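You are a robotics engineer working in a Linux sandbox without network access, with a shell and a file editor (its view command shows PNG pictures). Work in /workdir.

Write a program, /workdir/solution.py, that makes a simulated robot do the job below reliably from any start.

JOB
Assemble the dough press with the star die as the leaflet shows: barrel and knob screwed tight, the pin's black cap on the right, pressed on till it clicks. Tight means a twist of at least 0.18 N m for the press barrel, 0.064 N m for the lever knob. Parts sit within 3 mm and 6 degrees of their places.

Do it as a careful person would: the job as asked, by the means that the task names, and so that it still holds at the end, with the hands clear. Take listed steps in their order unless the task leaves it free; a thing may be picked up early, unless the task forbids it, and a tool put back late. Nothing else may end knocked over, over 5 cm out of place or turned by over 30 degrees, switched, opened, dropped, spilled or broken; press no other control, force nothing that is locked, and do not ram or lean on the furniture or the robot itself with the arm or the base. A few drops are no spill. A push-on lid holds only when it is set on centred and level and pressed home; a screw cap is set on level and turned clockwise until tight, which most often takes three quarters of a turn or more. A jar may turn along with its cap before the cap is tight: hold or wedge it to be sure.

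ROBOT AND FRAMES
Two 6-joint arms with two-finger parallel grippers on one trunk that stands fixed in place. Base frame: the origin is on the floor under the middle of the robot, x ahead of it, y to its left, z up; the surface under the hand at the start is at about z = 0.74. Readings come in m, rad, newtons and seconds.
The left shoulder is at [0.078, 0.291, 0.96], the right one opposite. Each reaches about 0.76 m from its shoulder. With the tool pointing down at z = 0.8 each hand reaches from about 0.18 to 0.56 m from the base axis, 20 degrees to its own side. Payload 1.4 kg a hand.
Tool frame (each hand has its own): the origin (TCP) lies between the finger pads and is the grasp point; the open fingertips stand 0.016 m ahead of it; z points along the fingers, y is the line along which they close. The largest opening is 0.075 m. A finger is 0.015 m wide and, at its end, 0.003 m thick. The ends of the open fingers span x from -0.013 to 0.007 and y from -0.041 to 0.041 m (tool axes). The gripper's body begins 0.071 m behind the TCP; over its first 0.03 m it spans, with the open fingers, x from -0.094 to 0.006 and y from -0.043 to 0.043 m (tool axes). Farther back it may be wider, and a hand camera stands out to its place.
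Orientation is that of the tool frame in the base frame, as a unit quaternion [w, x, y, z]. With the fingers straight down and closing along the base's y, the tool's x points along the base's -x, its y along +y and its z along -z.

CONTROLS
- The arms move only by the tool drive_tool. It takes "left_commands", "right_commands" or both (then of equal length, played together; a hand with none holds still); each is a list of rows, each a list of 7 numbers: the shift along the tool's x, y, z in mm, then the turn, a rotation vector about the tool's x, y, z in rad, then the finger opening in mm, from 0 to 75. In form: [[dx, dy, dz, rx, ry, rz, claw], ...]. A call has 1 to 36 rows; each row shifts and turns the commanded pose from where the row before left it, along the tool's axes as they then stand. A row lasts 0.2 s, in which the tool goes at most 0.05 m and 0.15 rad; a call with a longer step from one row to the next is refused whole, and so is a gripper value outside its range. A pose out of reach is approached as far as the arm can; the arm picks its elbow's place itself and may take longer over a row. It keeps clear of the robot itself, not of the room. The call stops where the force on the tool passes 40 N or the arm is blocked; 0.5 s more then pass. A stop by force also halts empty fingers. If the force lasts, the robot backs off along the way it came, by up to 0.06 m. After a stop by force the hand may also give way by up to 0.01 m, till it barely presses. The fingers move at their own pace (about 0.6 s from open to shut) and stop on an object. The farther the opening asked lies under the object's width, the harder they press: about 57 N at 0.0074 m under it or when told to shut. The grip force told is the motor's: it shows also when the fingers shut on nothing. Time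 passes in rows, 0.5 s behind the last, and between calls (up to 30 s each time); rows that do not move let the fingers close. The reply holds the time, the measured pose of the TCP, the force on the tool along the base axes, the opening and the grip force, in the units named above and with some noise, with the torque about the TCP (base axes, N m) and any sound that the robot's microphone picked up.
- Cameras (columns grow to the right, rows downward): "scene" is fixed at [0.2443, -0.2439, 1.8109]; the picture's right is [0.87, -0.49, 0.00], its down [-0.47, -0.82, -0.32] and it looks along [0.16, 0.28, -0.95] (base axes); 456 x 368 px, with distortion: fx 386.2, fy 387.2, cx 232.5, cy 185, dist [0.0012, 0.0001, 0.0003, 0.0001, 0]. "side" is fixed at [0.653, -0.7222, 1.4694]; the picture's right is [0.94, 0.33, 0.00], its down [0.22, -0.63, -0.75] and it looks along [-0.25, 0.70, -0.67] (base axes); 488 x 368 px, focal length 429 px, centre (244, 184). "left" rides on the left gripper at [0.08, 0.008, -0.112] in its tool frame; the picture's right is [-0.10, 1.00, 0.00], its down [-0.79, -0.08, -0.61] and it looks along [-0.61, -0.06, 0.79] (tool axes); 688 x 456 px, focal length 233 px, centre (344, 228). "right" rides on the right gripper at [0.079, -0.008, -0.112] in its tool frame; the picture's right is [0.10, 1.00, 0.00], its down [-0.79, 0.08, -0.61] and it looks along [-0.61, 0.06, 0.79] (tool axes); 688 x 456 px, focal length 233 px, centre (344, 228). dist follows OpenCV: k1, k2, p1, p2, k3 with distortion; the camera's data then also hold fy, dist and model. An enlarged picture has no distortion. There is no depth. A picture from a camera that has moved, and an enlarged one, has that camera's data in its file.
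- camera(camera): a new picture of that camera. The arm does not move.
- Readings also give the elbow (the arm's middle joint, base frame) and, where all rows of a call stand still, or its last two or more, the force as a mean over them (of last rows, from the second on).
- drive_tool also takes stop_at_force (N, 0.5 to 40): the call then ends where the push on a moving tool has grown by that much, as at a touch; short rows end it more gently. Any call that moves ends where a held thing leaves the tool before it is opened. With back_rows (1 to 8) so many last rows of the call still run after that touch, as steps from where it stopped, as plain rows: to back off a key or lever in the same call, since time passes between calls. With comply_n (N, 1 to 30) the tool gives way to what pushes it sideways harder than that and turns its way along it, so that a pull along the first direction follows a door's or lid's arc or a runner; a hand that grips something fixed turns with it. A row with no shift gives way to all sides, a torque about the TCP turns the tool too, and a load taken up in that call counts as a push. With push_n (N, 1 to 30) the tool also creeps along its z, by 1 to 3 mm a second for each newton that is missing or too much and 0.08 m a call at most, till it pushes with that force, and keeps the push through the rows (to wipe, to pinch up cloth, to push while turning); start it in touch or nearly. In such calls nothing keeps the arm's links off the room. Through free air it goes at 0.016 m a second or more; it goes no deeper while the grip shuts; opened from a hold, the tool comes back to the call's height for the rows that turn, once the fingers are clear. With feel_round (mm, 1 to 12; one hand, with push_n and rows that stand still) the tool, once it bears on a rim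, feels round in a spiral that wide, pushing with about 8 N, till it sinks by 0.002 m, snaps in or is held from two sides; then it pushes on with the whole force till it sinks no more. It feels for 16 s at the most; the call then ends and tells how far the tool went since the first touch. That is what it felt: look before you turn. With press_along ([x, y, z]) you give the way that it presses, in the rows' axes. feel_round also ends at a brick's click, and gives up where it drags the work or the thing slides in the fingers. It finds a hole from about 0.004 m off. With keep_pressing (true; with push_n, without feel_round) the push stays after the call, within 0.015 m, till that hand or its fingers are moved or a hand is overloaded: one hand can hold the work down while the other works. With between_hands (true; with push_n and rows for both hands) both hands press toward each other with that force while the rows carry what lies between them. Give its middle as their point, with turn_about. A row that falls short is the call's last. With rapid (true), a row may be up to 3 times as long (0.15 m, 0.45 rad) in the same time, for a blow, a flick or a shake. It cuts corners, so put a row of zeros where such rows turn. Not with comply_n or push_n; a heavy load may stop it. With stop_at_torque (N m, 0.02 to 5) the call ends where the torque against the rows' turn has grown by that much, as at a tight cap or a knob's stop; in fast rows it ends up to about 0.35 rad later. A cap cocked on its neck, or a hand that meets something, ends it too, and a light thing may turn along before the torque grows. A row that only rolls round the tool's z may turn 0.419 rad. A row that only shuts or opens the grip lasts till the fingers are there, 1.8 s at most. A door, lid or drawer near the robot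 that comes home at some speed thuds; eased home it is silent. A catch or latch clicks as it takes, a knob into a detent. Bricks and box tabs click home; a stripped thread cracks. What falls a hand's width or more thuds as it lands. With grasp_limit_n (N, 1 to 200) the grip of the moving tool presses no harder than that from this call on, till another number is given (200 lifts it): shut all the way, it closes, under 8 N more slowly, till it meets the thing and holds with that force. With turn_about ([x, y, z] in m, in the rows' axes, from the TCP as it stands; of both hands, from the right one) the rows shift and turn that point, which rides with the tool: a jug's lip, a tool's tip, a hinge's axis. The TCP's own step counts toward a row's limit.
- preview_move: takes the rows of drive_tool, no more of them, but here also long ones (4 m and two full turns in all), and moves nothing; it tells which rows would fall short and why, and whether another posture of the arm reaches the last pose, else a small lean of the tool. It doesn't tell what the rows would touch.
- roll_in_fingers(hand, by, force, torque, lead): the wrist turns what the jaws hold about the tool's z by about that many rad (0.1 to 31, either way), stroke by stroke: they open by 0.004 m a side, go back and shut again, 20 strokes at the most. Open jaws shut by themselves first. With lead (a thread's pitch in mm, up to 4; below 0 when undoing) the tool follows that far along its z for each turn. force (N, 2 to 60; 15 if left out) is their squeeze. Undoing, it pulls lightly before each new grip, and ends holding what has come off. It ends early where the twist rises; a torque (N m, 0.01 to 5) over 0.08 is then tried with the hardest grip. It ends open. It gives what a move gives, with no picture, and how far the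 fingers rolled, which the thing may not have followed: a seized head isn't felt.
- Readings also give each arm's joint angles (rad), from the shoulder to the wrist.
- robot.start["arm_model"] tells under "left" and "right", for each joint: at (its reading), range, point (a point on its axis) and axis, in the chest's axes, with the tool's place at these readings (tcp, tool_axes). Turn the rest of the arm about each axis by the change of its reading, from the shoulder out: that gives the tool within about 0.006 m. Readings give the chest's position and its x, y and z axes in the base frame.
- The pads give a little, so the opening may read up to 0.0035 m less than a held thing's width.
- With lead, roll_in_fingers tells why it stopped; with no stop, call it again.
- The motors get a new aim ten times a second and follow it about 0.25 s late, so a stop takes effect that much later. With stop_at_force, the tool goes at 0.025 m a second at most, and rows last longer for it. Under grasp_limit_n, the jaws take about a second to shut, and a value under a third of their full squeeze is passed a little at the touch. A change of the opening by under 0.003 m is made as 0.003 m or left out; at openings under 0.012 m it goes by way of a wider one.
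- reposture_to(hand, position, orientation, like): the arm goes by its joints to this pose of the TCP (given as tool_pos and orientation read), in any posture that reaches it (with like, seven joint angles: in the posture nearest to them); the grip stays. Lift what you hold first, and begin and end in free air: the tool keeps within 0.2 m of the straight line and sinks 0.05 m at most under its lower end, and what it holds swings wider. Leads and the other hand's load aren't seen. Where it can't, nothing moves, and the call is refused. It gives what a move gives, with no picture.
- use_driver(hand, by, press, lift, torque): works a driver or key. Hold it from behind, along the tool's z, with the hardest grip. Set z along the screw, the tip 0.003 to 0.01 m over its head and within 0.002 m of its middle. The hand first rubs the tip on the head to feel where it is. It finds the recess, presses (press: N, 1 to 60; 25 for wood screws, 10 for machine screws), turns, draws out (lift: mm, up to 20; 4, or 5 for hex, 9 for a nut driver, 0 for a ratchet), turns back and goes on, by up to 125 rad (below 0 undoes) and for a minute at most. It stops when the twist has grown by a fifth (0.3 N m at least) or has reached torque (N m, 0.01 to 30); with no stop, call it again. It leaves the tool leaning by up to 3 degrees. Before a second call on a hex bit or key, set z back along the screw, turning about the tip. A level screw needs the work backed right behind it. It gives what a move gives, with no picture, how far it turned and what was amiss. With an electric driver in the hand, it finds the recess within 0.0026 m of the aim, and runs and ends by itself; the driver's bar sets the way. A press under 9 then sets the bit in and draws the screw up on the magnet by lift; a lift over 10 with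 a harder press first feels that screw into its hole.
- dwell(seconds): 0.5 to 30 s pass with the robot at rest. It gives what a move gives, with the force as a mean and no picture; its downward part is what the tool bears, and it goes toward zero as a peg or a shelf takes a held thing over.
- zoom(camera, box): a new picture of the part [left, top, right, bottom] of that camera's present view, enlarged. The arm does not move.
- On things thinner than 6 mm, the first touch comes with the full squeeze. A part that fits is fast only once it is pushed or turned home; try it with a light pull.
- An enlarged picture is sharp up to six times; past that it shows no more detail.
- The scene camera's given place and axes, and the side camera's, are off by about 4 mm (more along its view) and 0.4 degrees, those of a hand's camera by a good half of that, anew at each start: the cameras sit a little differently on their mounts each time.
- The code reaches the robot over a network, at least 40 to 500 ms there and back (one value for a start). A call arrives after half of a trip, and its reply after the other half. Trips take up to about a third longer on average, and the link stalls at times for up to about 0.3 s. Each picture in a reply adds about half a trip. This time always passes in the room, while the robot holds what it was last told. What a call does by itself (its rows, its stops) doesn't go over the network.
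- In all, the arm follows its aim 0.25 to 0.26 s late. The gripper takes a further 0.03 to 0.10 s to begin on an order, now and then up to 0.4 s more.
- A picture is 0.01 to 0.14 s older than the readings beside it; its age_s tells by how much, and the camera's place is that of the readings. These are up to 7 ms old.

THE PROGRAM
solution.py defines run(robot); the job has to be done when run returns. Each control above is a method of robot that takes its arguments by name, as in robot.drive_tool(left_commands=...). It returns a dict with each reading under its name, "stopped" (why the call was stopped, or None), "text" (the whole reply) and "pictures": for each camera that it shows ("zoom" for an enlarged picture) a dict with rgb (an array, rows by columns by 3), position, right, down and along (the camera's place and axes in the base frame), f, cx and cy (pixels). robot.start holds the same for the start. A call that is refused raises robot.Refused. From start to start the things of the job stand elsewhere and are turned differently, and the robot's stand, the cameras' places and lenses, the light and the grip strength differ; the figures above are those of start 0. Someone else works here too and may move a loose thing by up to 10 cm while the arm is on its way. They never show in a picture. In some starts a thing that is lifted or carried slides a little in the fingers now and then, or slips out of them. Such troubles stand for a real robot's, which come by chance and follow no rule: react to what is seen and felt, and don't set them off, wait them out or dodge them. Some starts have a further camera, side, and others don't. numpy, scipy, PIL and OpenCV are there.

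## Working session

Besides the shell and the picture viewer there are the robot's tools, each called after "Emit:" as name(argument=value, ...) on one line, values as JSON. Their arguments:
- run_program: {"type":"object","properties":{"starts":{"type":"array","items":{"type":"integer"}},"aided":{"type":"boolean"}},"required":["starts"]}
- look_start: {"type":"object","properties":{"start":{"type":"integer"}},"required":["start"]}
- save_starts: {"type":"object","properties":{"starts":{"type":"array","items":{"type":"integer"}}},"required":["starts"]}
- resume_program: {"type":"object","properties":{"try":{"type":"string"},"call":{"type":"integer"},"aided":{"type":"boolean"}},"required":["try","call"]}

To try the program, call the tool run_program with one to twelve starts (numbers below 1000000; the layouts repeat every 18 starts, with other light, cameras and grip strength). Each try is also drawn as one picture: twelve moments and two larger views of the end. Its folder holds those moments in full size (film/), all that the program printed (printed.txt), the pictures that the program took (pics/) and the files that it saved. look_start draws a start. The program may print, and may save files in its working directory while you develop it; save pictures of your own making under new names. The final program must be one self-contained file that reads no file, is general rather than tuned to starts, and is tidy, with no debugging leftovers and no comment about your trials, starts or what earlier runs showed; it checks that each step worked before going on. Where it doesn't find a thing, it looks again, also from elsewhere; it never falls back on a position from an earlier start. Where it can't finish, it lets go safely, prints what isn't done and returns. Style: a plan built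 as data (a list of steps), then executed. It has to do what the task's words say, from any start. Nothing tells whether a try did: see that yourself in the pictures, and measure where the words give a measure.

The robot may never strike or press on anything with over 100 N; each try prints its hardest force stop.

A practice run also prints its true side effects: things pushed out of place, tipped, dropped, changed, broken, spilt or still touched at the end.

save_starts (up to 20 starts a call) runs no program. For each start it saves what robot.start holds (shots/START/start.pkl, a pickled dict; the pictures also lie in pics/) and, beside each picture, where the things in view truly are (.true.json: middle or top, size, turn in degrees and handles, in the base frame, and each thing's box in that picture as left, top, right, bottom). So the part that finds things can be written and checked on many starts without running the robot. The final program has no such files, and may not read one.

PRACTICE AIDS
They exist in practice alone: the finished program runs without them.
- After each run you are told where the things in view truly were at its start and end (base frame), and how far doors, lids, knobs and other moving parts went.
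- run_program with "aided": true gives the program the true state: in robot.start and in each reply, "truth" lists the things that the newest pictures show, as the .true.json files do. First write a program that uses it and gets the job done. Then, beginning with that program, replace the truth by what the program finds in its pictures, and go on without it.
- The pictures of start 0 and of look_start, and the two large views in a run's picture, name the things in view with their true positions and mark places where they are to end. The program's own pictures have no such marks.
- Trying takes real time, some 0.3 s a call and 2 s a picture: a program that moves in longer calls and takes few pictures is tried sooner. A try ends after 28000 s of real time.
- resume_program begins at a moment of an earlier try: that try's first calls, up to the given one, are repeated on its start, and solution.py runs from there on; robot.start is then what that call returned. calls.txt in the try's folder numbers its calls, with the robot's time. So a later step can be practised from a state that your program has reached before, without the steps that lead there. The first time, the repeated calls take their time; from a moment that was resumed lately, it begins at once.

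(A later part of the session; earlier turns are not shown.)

```bash
cd /workdir && grep -v away runs/006_start4/log.txt | sed 's/  */ /g'; grep -v 'away\|step' runs/006_start13/log.txt | sed 's/  */ /g' | cut -d']' -f1,2
```

```text
go 2.2 [ -4.4 8.3 -13.3 13.9 5. -8.8] [ 0.1 -1.1 0.6] [0.1, -0.9, 0.7] [-0.03, 0.03, 0.0]
slide0 1 4.5 [-6.3 -6.3 11.2 -8.5 6.8 -7.7] [-1.5 -0.9 -0.9] [-2.0, 0.2, -0.1] [0.05, -0.01, 0.08]
slide0 -1 6.6 [ 5.1 7.6 -3.3 3.7 -5.6 2.7] [ 0.1 0.9 -1.6] [2.1, -0.6, -0.1] [0.0, 0.02, 0.01]
slide1 1 9.2 [ -3.3 -12.3 16. -13.2 6.8 -6.8] [-1.3 0.1 -0.2] [-2.2, 0.9, -0.6] [-0.02, 0.03, 0.02]
slide1 -1 12.0 [ 11.1 9.9 -7.8 8. -12.1 7. ] [ 0.7 1.9 -1.2] [1.1, 0.4, -0.3] [0.01, -0.01, 0.0]
slide2 1 16.0 [ -7.6 -8.1 16.5 -17.6 10.1 -8.3] [-0.9 -1. -1.4] [-0.8, 0.3, -0.7] [-0.03, -0.02, 0.01]
slide2 -1 20.3 [ 3.7 13.5 -10.7 9.8 -3.9 3.4] [ 0.6 0.6 -1.6] [1.4, 0.4, -0.3] [0.0, 0.03, -0.06]
step 1 21.1 [ 0.5 10.1 -5.3 6.7 -1.1 0.2] [-0.4 0.1 -2. ] [0.9, 0.0, -0.2] [0.03, 0.03, 0.03]
step 1 21.9 [-0.4 7. -2.6 4. 1.5 -2.8] [-0.4 0.1 -1.7] [0.5, -0.7, 0.1] [0.02, -0.04, 0.02]
step 1 22.7 [-2.1 3.9 1. -1.4 4.2 -4.6] [-0.2 -0.2 -1.5] [0.3, -0.2, 0.9] [-0.02, 0.03, 0.01]
step 1 23.6 [-1.7 2.1 2.4 -2.5 -1.1 -2. ] [-0.5 -0.7 -1.3] [-1.3, -0.8, -0.4] [0.01, -0.02, -0.02]
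step 1 24.4 [-4.4 -1.1 5.3 -5.1 1.8 -4.7] [-0.8 -1.2 -0.9] [-1.2, -0.5, -0.5] [-0.03, -0.01, 0.0]
step 1 25.2 [ -4.8 -5.7 11.2 -11.4 4.4 -7.2] [-0.8 -1. -0.9] [-0.3, -1.1, -0.3] [0.02, -0.04, 0.02]
step 1 26.0 [ -4.3 -6.1 10.9 -7.7 8. -10.5] [-1.4 -0.2 -0.9] [-2.5, 0.4, -0.5] [-0.01, -0.05, 0.07]
step 1 26.8 [-7.2 -9.6 11. -4.9 9.1 -5.7] [-2.1 -0.6 -0. ] [-1.1, 0.1, -1.0] [0.03, -0.04, 0.03]
step 1 27.7 [ -8.8 -11.3 14.2 -9.2 13.5 -6.9] [-1.9 -0.5 -0.2] [-1.4, 0.6, -1.3] [-0.01, -0.01, 0.02]
step 1 28.5 [-2.7 -8. 11.8 -7.7 4. -1.3] [-1.5 0.1 -0.6] [-1.4, -0.6, -0.9] [0.0, -0.02, 0.01]
step -1 29.3 [ 0.3 -5. 8.8 -4.7 1. 1.7] [-1.2 0.7 -0.8] [-0.9, 0.2, -1.3] [-0.02, -0.04, 0.02]
step -1 30.1 [-0.8 -2.9 5.9 -2.6 1.4 3.3] [-1. 0.4 -0.7] [-0.9, 0.4, 0.2] [0.02, 0.02, -0.02]
step -1 31.0 [ 2.2 0.1 2.9 0.4 -1.6 6.3] [-0.7 1. -0.9] [-0.8, 0.8, -0.1] [-0.01, 0.01, -0.01]
step -1 31.8 [ 3.2 2.2 0.5 1.4 -2.7 3.5] [-0.3 0.9 -0.9] [0.5, 0.0, 0.2] [0.01, -0.02, 0.01]
step -1 32.6 [ 5.8 5. -2.2 4.3 -5.6 6.1] [-0.2 1.4 -1.1] [0.6, 0.3, 0.5] [-0.01, 0.02, -0.01]
step -1 33.4 [ 8.8 8. -5.2 7.3 -8.6 9.1] [ 0.1 2. -1.4] [0.0, -0.9, 0.8] [-0.03, 0.05, -0.04]
step -1 34.3 [ 8.7 10.7 -8.3 10.6 -10.3 9.3] [ 0.1 1.6 -1.5] [0.0, -0.2, -0.8] [-0.02, -0.01, -0.02]
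step -1 35.1 [ 8.7 14.7 -12.4 7.3 -13.9 11.4] [ 1.8 0.6 -1.3] [1.5, 0.3, 0.6] [0.01, -0.03, -0.05]
step -1 35.9 [ 4.3 16.3 -14.3 9.6 -5.4 7.1] [ 1.6 0.4 -1.4] [1.4, 0.3, 0.5] [-0.03, 0.01, 0.0]
step -1 36.7 [ 5.5 10.6 -9.3 4.4 -7.5 2.7] [ 1.5 0.3 -0.8] [1.5, -0.3, 0.0] [-0.02, 0.03, -0.03]
d6 39.0 [ 4.3 -0.7 -6.2 -0.3 -5.7 2.7] [ 2.1 -0. 2.1] [0.6, -0.2, 0.4] [0.05, 0.01, 0.01]
d6 41.2 [ 2.1 0.5 4.4 0.1 -2.4 -1.4] [-1.2 0.7 -1.5] [1.1, -0.3, -0.1] [-0.01, 0.01, 0.0]
d6 43.4 [ 1.4 6.1 -7.2 2.5 -0.9 1.2] [ 1.4 -0. 0.1] [0.7, -0.8, 0.1] [0.0, -0.02, -0.01]
d6 45.6 [ 4.8 -1.8 7. -0.5 -4.8 1.4] [-1.6 1.4 -1.5] [-1.0, -0.3, -0.1] [0.04, 0.0, -0.02]
d6 47.9 [ 1.6 -1.4 6. 3.4 -0.6 3.9] [-2.3 1.3 -1.6] [-0.3, -0.1, -0.1] [-0.01, 0.02, -0.02]
d10 50.9 [ 2. 6.1 -4.4 -2.4 -0.7 -1.2] [ 1.7 0. -0.4] [1.1, 0.2, -0.6] [0.02, 0.01, -0.01]
d10 53.9 [ 4.7 2. -3.5 2.5 -3.9 4.3] [0.7 1. 0.3] [0.8, 0.9, -0.2] [0.01, 0.01, 0.02]
d10 56.9 [ 2.2 5.2 4.9 1.3 -0.7 -0.1] [-1.8 1.2 -3.2] [-0.1, 0.7, -1.0] [0.01, 0.02, 0.0]
d10 60.0 [ 3.7 -2.9 8.2 -2.5 -2.1 0.4] [-1.4 1.4 -1.4] [-0.5, 0.3, -1.4] [0.03, -0.02, 0.0]
d10 63.0 [ 3.5 3.4 -0.3 -0.9 -2.9 0.6] [ 0.4 0.6 -0.9] [0.0, -0.3, -0.1] [-0.01, 0.04, -0.03]
d10big 66.0 [ 5.8 2.4 3.5 -4.4 -5.5 5.1] [ 0.3 1.2 -1.5] [-0.2, 0.7, -0.5] [0.02, 0.02, -0.02]
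d10big 69.0 [ 3.3 1.2 6.2 -3.8 -1.8 -0.6] [-0.7 1. -2. ] [-0.1, -1.1, 0.1] [0.05, 0.03, 0.01]
d10big 72.0 [ 2.5 4.8 -0.6 -3.4 -0.8 0.2] [ 0.9 0.5 -1.1] [0.3, -0.4, 0.0] [-0.02, 0.02, -0.01]
d10big 75.1 [ 2.8 4. 4. -5.8 0.3 1.2] [ 0.2 1. -2.1] [1.0, -0.2, -0.4] [0.01, 0.03, 0.0]
d10big 78.1 [ 2.9 4.4 -1.2 0.8 -4.2 3.5] [ 0.1 0.4 -1. ] [0.2, 0.2, 0.3] [0.01, -0.02, -0.02]
d6slow 81.8 [ 1.9 4.5 1.8 2.7 -1.6 0. ] [-1.3 0.8 -2.1] [1.3, -0.4, 0.4] [-0.01, 0.03, 0.0]
d6slow 85.5 [ 2.4 0.1 4.8 1.5 -1.5 1.4] [-1.5 1.1 -1.6] [-0.8, 0.4, -0.1] [0.02, 0.01, 0.02]
d6slow 89.1 [ 2.8 2.5 2.9 1.6 -1.7 1.3] [-1.1 1. -1.8] [0.0, -0.4, 0.1] [-0.02, 0.0, -0.01]
d6slow 92.7 [ 1.9 5.2 -2.9 0.2 -0.6 3.8] [ 0.8 0.5 -0.8] [-0.6, 0.0, 1.0] [0.03, -0.01, -0.06]
d6slow 96.3 [ 3.7 1. 2.1 -0.2 -2.9 2. ] [-0.4 1. -0.9] [-0.8, 0.0, 0.7] [0.01, 0.03, -0.02]
go 2.2 [ -6.8 16.9 -17.3 11.6 6.5 -4.9] [ 1.3 -1.9 -0.8
slide0 1 4.4 [ -5.3 -11.6 15. -8.9 6.2 -4.8] [-2.2 -0.3 -0.4
slide0 -1 6.6 [ 4.4 18.9 -16.5 12.2 -4.9 6. ] [ 1.6 0.5 -1.7
slide1 1 9.4 [ -7.1 -13.3 17.8 -13.6 10.9 -3.3] [-1.8 -0.2 -0.4
slide1 -1 12.2 [ 2. 4.5 -2.3 6.2 -3.7 6.1] [-0.8 0.6 -1.1
slide2 1 16.4 [-7.1 -6.8 9.8 -7.8 12.8 -5.2] [-1. -0.2 -0.4
slide2 -1 20.6 [ 13.2 14.6 -12.1 11.7 -14.3 12.7] [ 1.1 2.4 -1.6
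d6 41.1 [ 2.2 1.8 1.6 -3.9 -0.9 7.7] [ 0.6 0.8 -0.8
d6 43.4 [ 3.8 1.7 4.8 -5. -1.1 2.5] [ 0.1 1.3 -1.7
d6 45.7 [ 1.6 4.9 -2.1 0.9 -0.1 5.7] [ 0.4 0.7 -1. 
d6 48.0 [ 3. -3. 6.2 -2.1 -2.1 2.2] [-1. 1.1 -0.8
d6 50.3 [ 2.3 -2.2 7.4 -1. 2.3 1.1] [-1.5 1.7 -1.5
d10 53.4 [ 0.5 6.9 -3.3 -4.1 1.4 -0.2] [ 1.7 -0.1 -0.9
d10 56.5 [ 3.8 0.6 0.4 -0.1 -3.6 3.6] [ 0.1 0.9 -0.3
d10 59.5 [ 2.6 6.3 9. -2. -1. 0.2] [-2.3 1.4 -4.6
d10 62.6 [ 2. -0.8 5. -1.2 0.1 1.3] [-0.9 1.1 -1.2
d10 65.7 [ 0.2 6.8 -2.4 -4. 0.7 -1.8] [ 1.4 -0.3 -1.1
d10big 68.8 [ 0.1 2.8 5. 0.4 -0.4 2.2] [-1.6 0.6 -2.4
d10big 71.9 [ 1.9 2.1 0.3 -0.5 0.9 -1.4] [ 0.2 0.7 -0.7
d10big 75.0 [2.7 2.8 0.3 1.9 0.1 2.6] [-0.4 1.2 -1.1
d10big 78.1 [ 1.1 3.4 2.8 -2.1 0.9 -0.3] [-0.4 0.6 -1.8
d10big 81.2 [ 3. 4.2 -0.6 -1.2 0.3 2.5] [ 0.6 1. -1. 
d6slow 84.9 [-0.2 -0.4 3.4 -2. -0.9 4.4] [-0.6 0.2 -0.8
d6slow 88.5 [ 2.5 6.8 -1.4 1.4 -0.1 3.9] [ 0.2 1. -1.8
d6slow 92.2 [ 2.5 7.3 1.1 -1.1 -0.1 3.4] [-0.1 1. -2.6
d6slow 96.1 [ 2.4 4.4 0.1 -2.2 0.1 0.3] [ 0.5 0.7 -1.3
d6slow 99.8 [ 1.4 3.5 1. -0.9 1.1 4.6] [ 0. 0.9 -1.3
```

```bash
cd /workdir && ls -la . src tools exp runs && cat src/a_head.py src/b_kin.py
```

```text
.:
total 48
drwxr-xr-x 10 agent agent 4096 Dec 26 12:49 .
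drwxr-xr-x 22 root  root  4096 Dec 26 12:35 ..
drwxr-xr-x  2 agent agent 4096 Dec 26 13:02 exp
drwxr-xr-x  2 agent agent 4096 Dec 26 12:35 pics
drwxr-xr-x 12 agent agent 4096 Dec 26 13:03 runs
drwxr-xr-x 20 agent agent 4096 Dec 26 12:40 shots
-rw-r--r--  1 agent agent 5931 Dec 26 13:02 solution.py
drwxr-xr-x  2 agent agent 4096 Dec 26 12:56 src
drwxr-xr-x  3 agent agent 4096 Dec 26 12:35 start0
drwxr-xr-x  2 agent agent 4096 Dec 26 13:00 tools
drwxr-xr-x  2 agent agent 4096 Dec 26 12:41 view

exp:
total 20
drwxr-xr-x  2 agent agent 4096 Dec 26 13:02 .
drwxr-xr-x 10 agent agent 4096 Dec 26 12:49 ..
-rw-r--r--  1 agent agent  204 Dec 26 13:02 base.py
-rw-r--r--  1 agent agent 2720 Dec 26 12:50 e1.py
-rw-r--r--  1 agent agent 1592 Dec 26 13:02 e2.py

runs:
total 48
drwxr-xr-x 12 agent agent 4096 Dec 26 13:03 .
drwxr-xr-x 10 agent agent 4096 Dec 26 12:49 ..
drwxr-xr-x  4 agent agent 4096 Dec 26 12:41 002_start0
drwxr-xr-x  4 agent agent 4096 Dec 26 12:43 003_start0
drwxr-xr-x  4 agent agent 4096 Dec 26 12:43 003_start1
drwxr-xr-x  4 agent agent 4096 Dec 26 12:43 003_start6
drwxr-xr-x  4 agent agent 4096 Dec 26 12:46 004_start0
drwxr-xr-x  4 agent agent 4096 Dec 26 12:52 005_start0
drwxr-xr-x  4 agent agent 4096 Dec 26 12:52 005_start11
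drwxr-xr-x  4 agent agent 4096 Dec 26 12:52 005_start5
drwxr-xr-x  4 agent agent 4096 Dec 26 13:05 006_start13
drwxr-xr-x  4 agent agent 4096 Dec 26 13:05 006_start4

src:
total 40
drwxr-xr-x  2 agent agent  4096 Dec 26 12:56 .
drwxr-xr-x 10 agent agent  4096 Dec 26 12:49 ..
-rw-r--r--  1 agent agent  2047 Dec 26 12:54 a_head.py
-rw-r--r--  1 agent agent  2084 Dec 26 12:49 b_kin.py
-rw-r--r--  1 agent agent  6642 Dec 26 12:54 c_shapes.py
-rw-r--r--  1 agent agent  3317 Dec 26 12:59 d_parts.py
-rw-r--r--  1 agent agent 11699 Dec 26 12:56 e_vision.py

tools:
total 92
drwxr-xr-x  2 agent agent  4096 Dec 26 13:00 .
drwxr-xr-x 10 agent agent  4096 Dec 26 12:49 ..
-rw-r--r--  1 agent agent   906 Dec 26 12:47 am.py
-rw-r--r--  1 agent agent  4096 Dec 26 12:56 bp.py
-rw-r--r--  1 agent agent   500 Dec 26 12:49 build.py
-rw-r--r--  1 agent agent   677 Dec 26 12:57 dims.pkl
-rw-r--r--  1 agent agent 18729 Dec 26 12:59 err.pkl
-rw-r--r--  1 agent agent   705 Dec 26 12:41 lay.py
-rw-r--r--  1 agent agent   180 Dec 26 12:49 lib.py
-rw-r--r--  1 agent agent   672 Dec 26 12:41 mont.py
-rw-r--r--  1 agent agent   656 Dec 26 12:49 t1.py
-rw-r--r--  1 agent agent  1625 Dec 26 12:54 t2.py
-rw-r--r--  1 agent agent  1375 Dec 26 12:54 t3.py
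-rw-r--r--  1 agent agent   681 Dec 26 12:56 t4.py
-rw-r--r--  1 agent agent  1218 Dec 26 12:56 t5.py
-rw-r--r--  1 agent agent  4356 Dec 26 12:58 t6.py
-rw-r--r--  1 agent agent   794 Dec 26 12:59 t7.py
-rw-r--r--  1 agent agent  1869 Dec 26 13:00 t8.py
"""Assembles the dough press. Lengths are in millimetres, angles in radians, poses are 4x4 matrices."""
import itertools

import cv2
import numpy as np
from scipy.spatial import ConvexHull
from scipy.spatial.transform import Rotation

TABLE_Z = 740.0
EX, EY, EZ = np.eye(3)
DEG = np.pi / 180


class Trouble(Exception):
    """A step did not work."""


# ---------------------------------------------------------------- poses

def unit(v):
    v = np.asarray(v, float)
    return v / np.maximum(np.linalg.norm(v, axis=-1, keepdims=True), 1e-12)


def pose(rotation=None, place=(0, 0, 0)):
    out = np.eye(4)
    if rotation is not None:
        out[:3, :3] = rotation
    out[:3, 3] = place
    return out


def shift(x=0.0, y=0.0, z=0.0):
    return pose(None, (x, y, z))


def turn(axis, angle=1.0):
    return pose(cv2.Rodrigues(np.asarray(axis, float) * angle)[0])


def invert(a):
    return pose(a[:3, :3].T, -a[:3, :3].T @ a[:3, 3])


def carry(a, points):
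    return np.asarray(points, float) @ a[:3, :3].T + a[:3, 3]


def rotvec(a):
    return Rotation.from_matrix(a[:3, :3]).as_rotvec()


def step_pose(v):
    """Pose of a shift v[:3] and a rotation vector v[3:]."""
    return pose(turn(v[3:6])[:3, :3], v[:3])


def step_between(a, b):
    d = invert(a) @ b
    return np.r_[d[:3, 3], rotvec(d)]


def blend(a, b, share):
    return a @ step_pose(step_between(a, b) * share)


def yaw_of(a):
    return np.arctan2(a[1, 0], a[0, 0])


def wrap(angle):
    return (angle + np.pi) % (2 * np.pi) - np.pi


def angle_between(u, v):
    return np.arccos(np.clip(unit(u) @ unit(v), -1, 1))


def swing(u, v):
    """The least rotation that takes direction u to direction v."""
    return turn(unit(np.cross(u, v)), angle_between(u, v))


def on_table(x, y, yaw=0.0):
    return shift(x, y, TABLE_Z) @ turn(EZ, yaw)


def down(yaw=0.0, pitch=0.0, lean=0.0):
    """Tool pointing down with its body toward yaw; pitch swings the fingers that way, lean to the left of it."""
    return turn(EZ, yaw) @ turn(EX, lean) @ turn(EY, np.pi - pitch)


# ---------------------------------------------------------------- arm kinematics

SIDES = {"left": 1, "right": -1}
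JOINT_LOW = np.array([-2.55, -1.536, -1.536, -1.536, -1.536, -2.059])
JOINT_HIGH = np.array([2.55, 2.059, 1.483, 1.536, 1.536, 2.059])
JOINT_AXES = np.array([EZ, EY, EY, EY, EZ, EX])
LINKS = np.array([[60, 0, 960], [20, 0, 0], [0, 0, 264], [245, 0, 60], [74, 0, 0], [0, 0, 0]], float)
WRIST_TO_TOOL = pose([[0, 0, 1], [0, 1, 0], [-1, 0, 0]], (166.3, 0, -44.0))


def joint_frames(hand, joints):
    """The frames behind each of the six joints, then the tool."""
    frames, frame = [], shift(y=300 * SIDES[hand])
    for link, axis, angle in zip(LINKS, JOINT_AXES, joints):
        frame = frame @ shift(*link) @ turn(axis, angle)
        frames.append(frame)
    return frames + [frame @ WRIST_TO_TOOL]


def tool_at(hand, joints):
    return joint_frames(hand, joints)[-1]


def joints_for(hand, tool):
    """Joint angles of the elbow-up posture for a tool pose, or None beyond the arm's length."""
    wrist = tool @ invert(WRIST_TO_TOOL)
    x, y, z = wrist[:3, 3] - [60, 300 * SIDES[hand], 960]
    base = np.arctan2(y, x)
    r = turn(EZ, -base)[:3, :3] @ wrist[:3, :3]
    pitch, yaw, roll = np.arctan2(-r[2, 0], r[0, 0]), np.arcsin(np.clip(r[1, 0], -1, 1)), np.arctan2(-r[1, 2], r[1, 1])
    out, up = np.hypot(x, y) - 20 - 74 * np.cos(pitch), z + 74 * np.sin(pitch)
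    upper, fore, span = 264.0, np.hypot(245, 60), np.hypot(out, up)
    if not 60 < span < upper + fore:
        return None
    shoulder = np.arctan2(out, up) - np.arccos((upper ** 2 + span ** 2 - fore ** 2) / (2 * upper * span))
    elbow = np.arccos((span ** 2 - upper ** 2 - fore ** 2) / (2 * upper * fore)) - np.arctan2(245, 60)
    return np.array([base, shoulder, elbow, wrap(pitch - shoulder - elbow), yaw, roll])


def joint_room(joints):
    """How far the nearest joint is from its end; a nearly straight elbow counts as near its end."""
    if joints is None:
        return -1.0
    return min((joints - JOINT_LOW).min(), (JOINT_HIGH - joints).min(), 0.5 * (joints[2] + 1.15))
```

```bash
cd /workdir && cat src/c_shapes.py src/d_parts.py
```

```text
# ---------------------------------------------------------------- shapes

def along_line(a, b, step):
    n = max(int(np.linalg.norm(b - a) / step), 1)
    return a + ((np.arange(n) + 0.5) / n)[:, None] * (b - a), np.tile(unit(b - a), (n, 1))


def along_circle(radius, step):
    n = max(int(2 * np.pi * radius / step), 12)
    a = (np.arange(n) + 0.5) * 2 * np.pi / n
    return radius * np.c_[np.cos(a), np.sin(a), 0 * a], np.c_[-np.sin(a), np.cos(a), 0 * a]


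class Convex:
    """The hull of some corners; it hides and blocks things but has no edges to look for."""

    def __init__(self, paint, corners):
        self.paint, self.corners = paint, np.array(corners, float)
        planes = ConvexHull(self.corners).equations
        self.planes = planes[np.unique(planes.round(4) + 0.0, axis=0, return_index=True)[1]]

    def hit(self, eye, rays):
        rate, height = rays @ self.planes[:, :3].T, self.planes[:, :3] @ eye + self.planes[:, 3]
        t = -height / np.where(np.abs(rate) < 1e-9, 1e-9, rate)
        enter, leave = np.where(rate < -1e-9, t, 0).max(1), np.where(rate < -1e-9, np.inf, t).min(1)
        return np.where(enter < leave, enter, np.inf)

    def distance(self, points):
        return (points @ self.planes[:, :3].T + self.planes[:, 3]).max(1)

    def edges(self, eye, step):
        return []


class Block(Convex):
    """A box with slightly rounded edges."""

    def __init__(self, paint, x, y, z, rounding=0.5, plain=False):
        self.paint, self.rounding, self.plain = paint, rounding, plain
        self.low, self.high = np.array([x, y, z], float).T
        self.corners = np.array(list(itertools.product(x, y, z)), float)
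        self.planes = np.r_[np.c_[np.eye(3), -self.high], np.c_[-np.eye(3), self.low]]

    def distance(self, points):
        d = np.maximum(self.low - points, points - self.high)
        return np.linalg.norm(np.maximum(d, 0), axis=1) + np.minimum(d.max(1), 0)

    def edges(self, eye, step):
        out, core = [], (self.low + self.rounding, self.high - self.rounding)
        for k, i, j in itertools.product(range(3), (0, 1), (0, 1)) if not self.plain else ():
            u, v = (k + 1) % 3, (k + 2) % 3
            a, outward = core[0].copy(), np.zeros(3)
            a[u], a[v], outward[u], outward[v] = core[i][u], core[j][v], 2 * i - 1, 2 * j - 1
            b = a.copy()
            b[k] = core[1][k]
            facing = (eye - a)[[u, v]] * outward[[u, v]] > 0
            if not facing.any():
                continue
            if not facing.all():
                across = np.cross(np.eye(3)[k], eye - a)
                outward = across * np.sign(across @ outward)
            points, tangents = along_line(a, b, step)
            out.append((points + self.rounding * unit(outward), tangents))
        return out


class Turned:
    """A body of revolution about its frame's z. The profile lists (radius, z); rims names those that show."""

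    def __init__(self, paint, profile, frame=None, rims=None):
        self.paint, self.profile = paint, np.array(profile, float)
        self.frame = np.eye(4) if frame is None else frame
        self.back = invert(self.frame)
        self.rims = self.profile if rims is None else self.profile[list(rims)]
        self.spans = list(zip(self.profile, np.roll(self.profile, -1, 0)))
        self.radius, self.z = self.profile[:, 0].max(), (self.profile[:, 1].min(), self.profile[:, 1].max())
        r = self.radius
        self.corners = carry(self.frame, list(itertools.product((-r, r), (-r, r), self.z)))

    def hit(self, eye, rays):
        o, d = carry(self.back, eye), rays @ self.back[:3, :3].T
        dd, od, oo = (d[:, :2] ** 2).sum(1), d[:, :2] @ o[:2], o[:2] @ o[:2]
        nearest = np.full(len(d), np.inf)
        with np.errstate(all="ignore"):
            for (r0, z0), (r1, z1) in self.spans:
                if z0 == z1:
                    t = (z0 - o[2]) / d[:, 2]
                    square = oo + 2 * od * t + dd * t * t
                    found = [(t, (square - r0 * r0) * (square - r1 * r1) <= 0)]
                else:
                    slope = (r1 - r0) / (z1 - z0)
                    r, dr = r0 + slope * (o[2] - z0), slope * d[:, 2]
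                    a, b, c = dd - dr * dr, od - r * dr, oo - r * r
                    root = np.sqrt(b * b - a * c)
                    found = [(t, (o[2] + t * d[:, 2] - z0) * (o[2] + t * d[:, 2] - z1) <= 0)
                             for t in ((-b - root) / a, (-b + root) / a)]
                for t, within in found:
                    nearest = np.where(within & (t > 0) & (t < nearest), t, nearest)
        return nearest

    def distance(self, points):
        p = carry(self.back, points)
        d = np.c_[np.hypot(p[:, 0], p[:, 1]) - self.radius, np.maximum(self.z[0] - p[:, 2], p[:, 2] - self.z[1])]
        return np.linalg.norm(np.maximum(d, 0), axis=1) + np.minimum(d.max(1), 0)

    def edges(self, eye, step):
        o, out = carry(self.back, eye), []
        for r, z in self.rims:
            if r > 0:
                points, tangents = along_circle(r, step)
                out.append((points + z * EZ, tangents))
        for (r0, z0), (r1, z1) in self.spans:
            if z1 - z0 < 2 or r0 == 0:
                continue
            cos = (r0 + (r1 - r0) / (z1 - z0) * (o[2] - z0)) / max(np.hypot(o[0], o[1]), 1e-6)
            for sign in (-1, 1) if abs(cos) < 1 else ():
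                a = np.arctan2(o[1], o[0]) + sign * np.arccos(cos)
                radial = np.array([np.cos(a), np.sin(a), 0])
                out.append(along_line(r0 * radial + z0 * EZ, r1 * radial + z1 * EZ, step))
        return [(carry(self.frame, p), t @ self.frame[:3, :3].T) for p, t in out]


class Ball:
    def __init__(self, paint, centre, radius):
        self.paint, self.centre, self.radius = paint, np.array(centre, float), radius
        self.corners = self.centre + radius * np.array(list(itertools.product((-1, 1), repeat=3)))

    def hit(self, eye, rays):
        middle = rays @ (self.centre - eye)
        square = middle ** 2 - ((self.centre - eye) ** 2).sum() + self.radius ** 2
        return np.where((square > 0) & (middle > 0), middle - np.sqrt(np.abs(square)), np.inf)

    def distance(self, points):
        return np.linalg.norm(points - self.centre, axis=1) - self.radius

    def edges(self, eye, step):
        to_eye = eye - self.centre
        share = self.radius ** 2 / (to_eye @ to_eye)
        facing = swing(EZ, to_eye)[:3, :3]
        points, tangents = along_circle(self.radius * np.sqrt(1 - share), step)
        return [(points @ facing.T + self.centre + share * to_eye, tangents @ facing.T)]


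# ---------------------------------------------------------------- the parts and the hand

# The stand's frame lies under the middle of its base, with y toward the post and x to the leaflet's right.
BASE_TOP, NECK_TOP, POST_TOP = 19.0, 83.7, 194.0
NECK_Y, PIVOT_Y, PIVOT_Z, POST_HALF = -7.7, 77.5, 181.0, 20.0
ACROSS = turn(EY, 90 * DEG)


def hole(frame, radius, half_length):
    """A dark plug that stands for the two mouths of a cross hole."""
    return Turned("shade", [(0, -half_length), (radius, -half_length), (radius, half_length), (0, half_length)], frame)


# Each loose part has its frame under the middle of its foot, with z along its axis.
SHAPES = {
    "stand": [Block("wood", (-55, 55), (-107.5, 107.5), (3, BASE_TOP), 2.0),
              Block("wood", (-POST_HALF, POST_HALF), (61, 97), (BASE_TOP, 169), 0.8),
              Block("wood", (-POST_HALF, -8.5), (61, 97), (169, POST_TOP)),
              Block("wood", (8.5, POST_HALF), (61, 97), (169, POST_TOP)),
              Block("wood", (-8.5, 8.5), (89.3, 97), (169, POST_TOP)),
              Block("white", (-31, 31), (-38.7, 61), (61, 72)),
              Turned("white", [(14.7, 72), (21.9, 72), (21.9, NECK_TOP), (14.7, NECK_TOP)], shift(y=NECK_Y), (2, 3)),
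              Block("white", (28, 34), (-38.5, 26), (BASE_TOP, 25), plain=True),
              Block("white", (-34, -28), (-38.5, 26), (BASE_TOP, 25), plain=True),
              Block("white", (-28, 28), (20, 26), (BASE_TOP, 25), plain=True)],
    "dish": [Turned("rust", [(0, 0), (26.5, 0), (27, 21.5), (24.7, 21.5), (24.7, 2.5), (0, 2.5)], rims=(1, 2, 3))],
    "die": [Turned("yellow", [(0, 0), (14, 0), (14, 6), (21.4, 6), (21.4, 14), (20.6, 14.7), (0, 14.7)], rims=(1, 3, 4, 5))],
    "barrel": [Turned("blue", [(22.5, 0), (26.6, 0), (26.6, 22), (24, 25), (24, 70), (18, 70), (18, 20), (22.5, 20)],
                      rims=(0, 1, 4, 5))],
    "piston": [Turned("white", [(0, 0), (15.5, 0), (17.4, 2.5), (17.4, 42.5), (12, 42.5), (12, 72.5), (9.5, 75), (0, 75)],
                      rims=(1, 2, 3, 5, 6))],
    "lever": [Block("green", (-8, 8), (-83.6, 83.6), (0, 21.5), 0.7),
              Turned("steel", [(0, 21.5), (3.5, 21.5), (3.5, 32.5), (0, 32.5)], shift(y=-70), (2,))],
    "pin": [Turned("steel", [(0, 0), (2.5, 0), (4, 2.5), (4, 54), (0, 54)], rims=(1,)),
            Turned("orange", [(0, 54), (11, 54), (11, 68), (9, 70), (0, 70)])],
    "cap": [Turned("black", [(0, 0), (10.9, 0), (10.9, 16), (9, 18), (0, 18)], rims=(1, 2, 3))],
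    "knob": [Ball("red", (0, 0, 17), 17.1)],
    "block": [Block("wood", (-22, 22), (-22, 22), (0, 44.7), 1.0)],
}


def hand_shapes(gap):
    """The gripper in the tool frame, with its fingers this far apart."""
    tip = [(x, y, 16) for x in (-6, 2) for y in (0, 3)]
    waist = [(x, y, -8) for x in (-20, 5) for y in (0, 9)]
    knee = [(6, 0, -45), (6, 27, -45), (-48, 0, -45), (-48, 14, -45)]
    root = [(6, 0, -66), (6, 33, -66), (-90, 0, -66), (-90, 14, -66)]
    fingers = [Convex("hand", (np.array(part) + [0, gap / 2, 0]) * [1, sign, 1])
               for sign in (-1, 1) for part in (tip + waist, waist + knee, knee + root)]
    return fingers + [Block("hand", (-96, 8), (-48, 48), (-101, -64), plain=True),
                      Turned("hand", [(0, -200), (32, -200), (32, -101), (0, -101)], shift(x=-44), rims=())]
```

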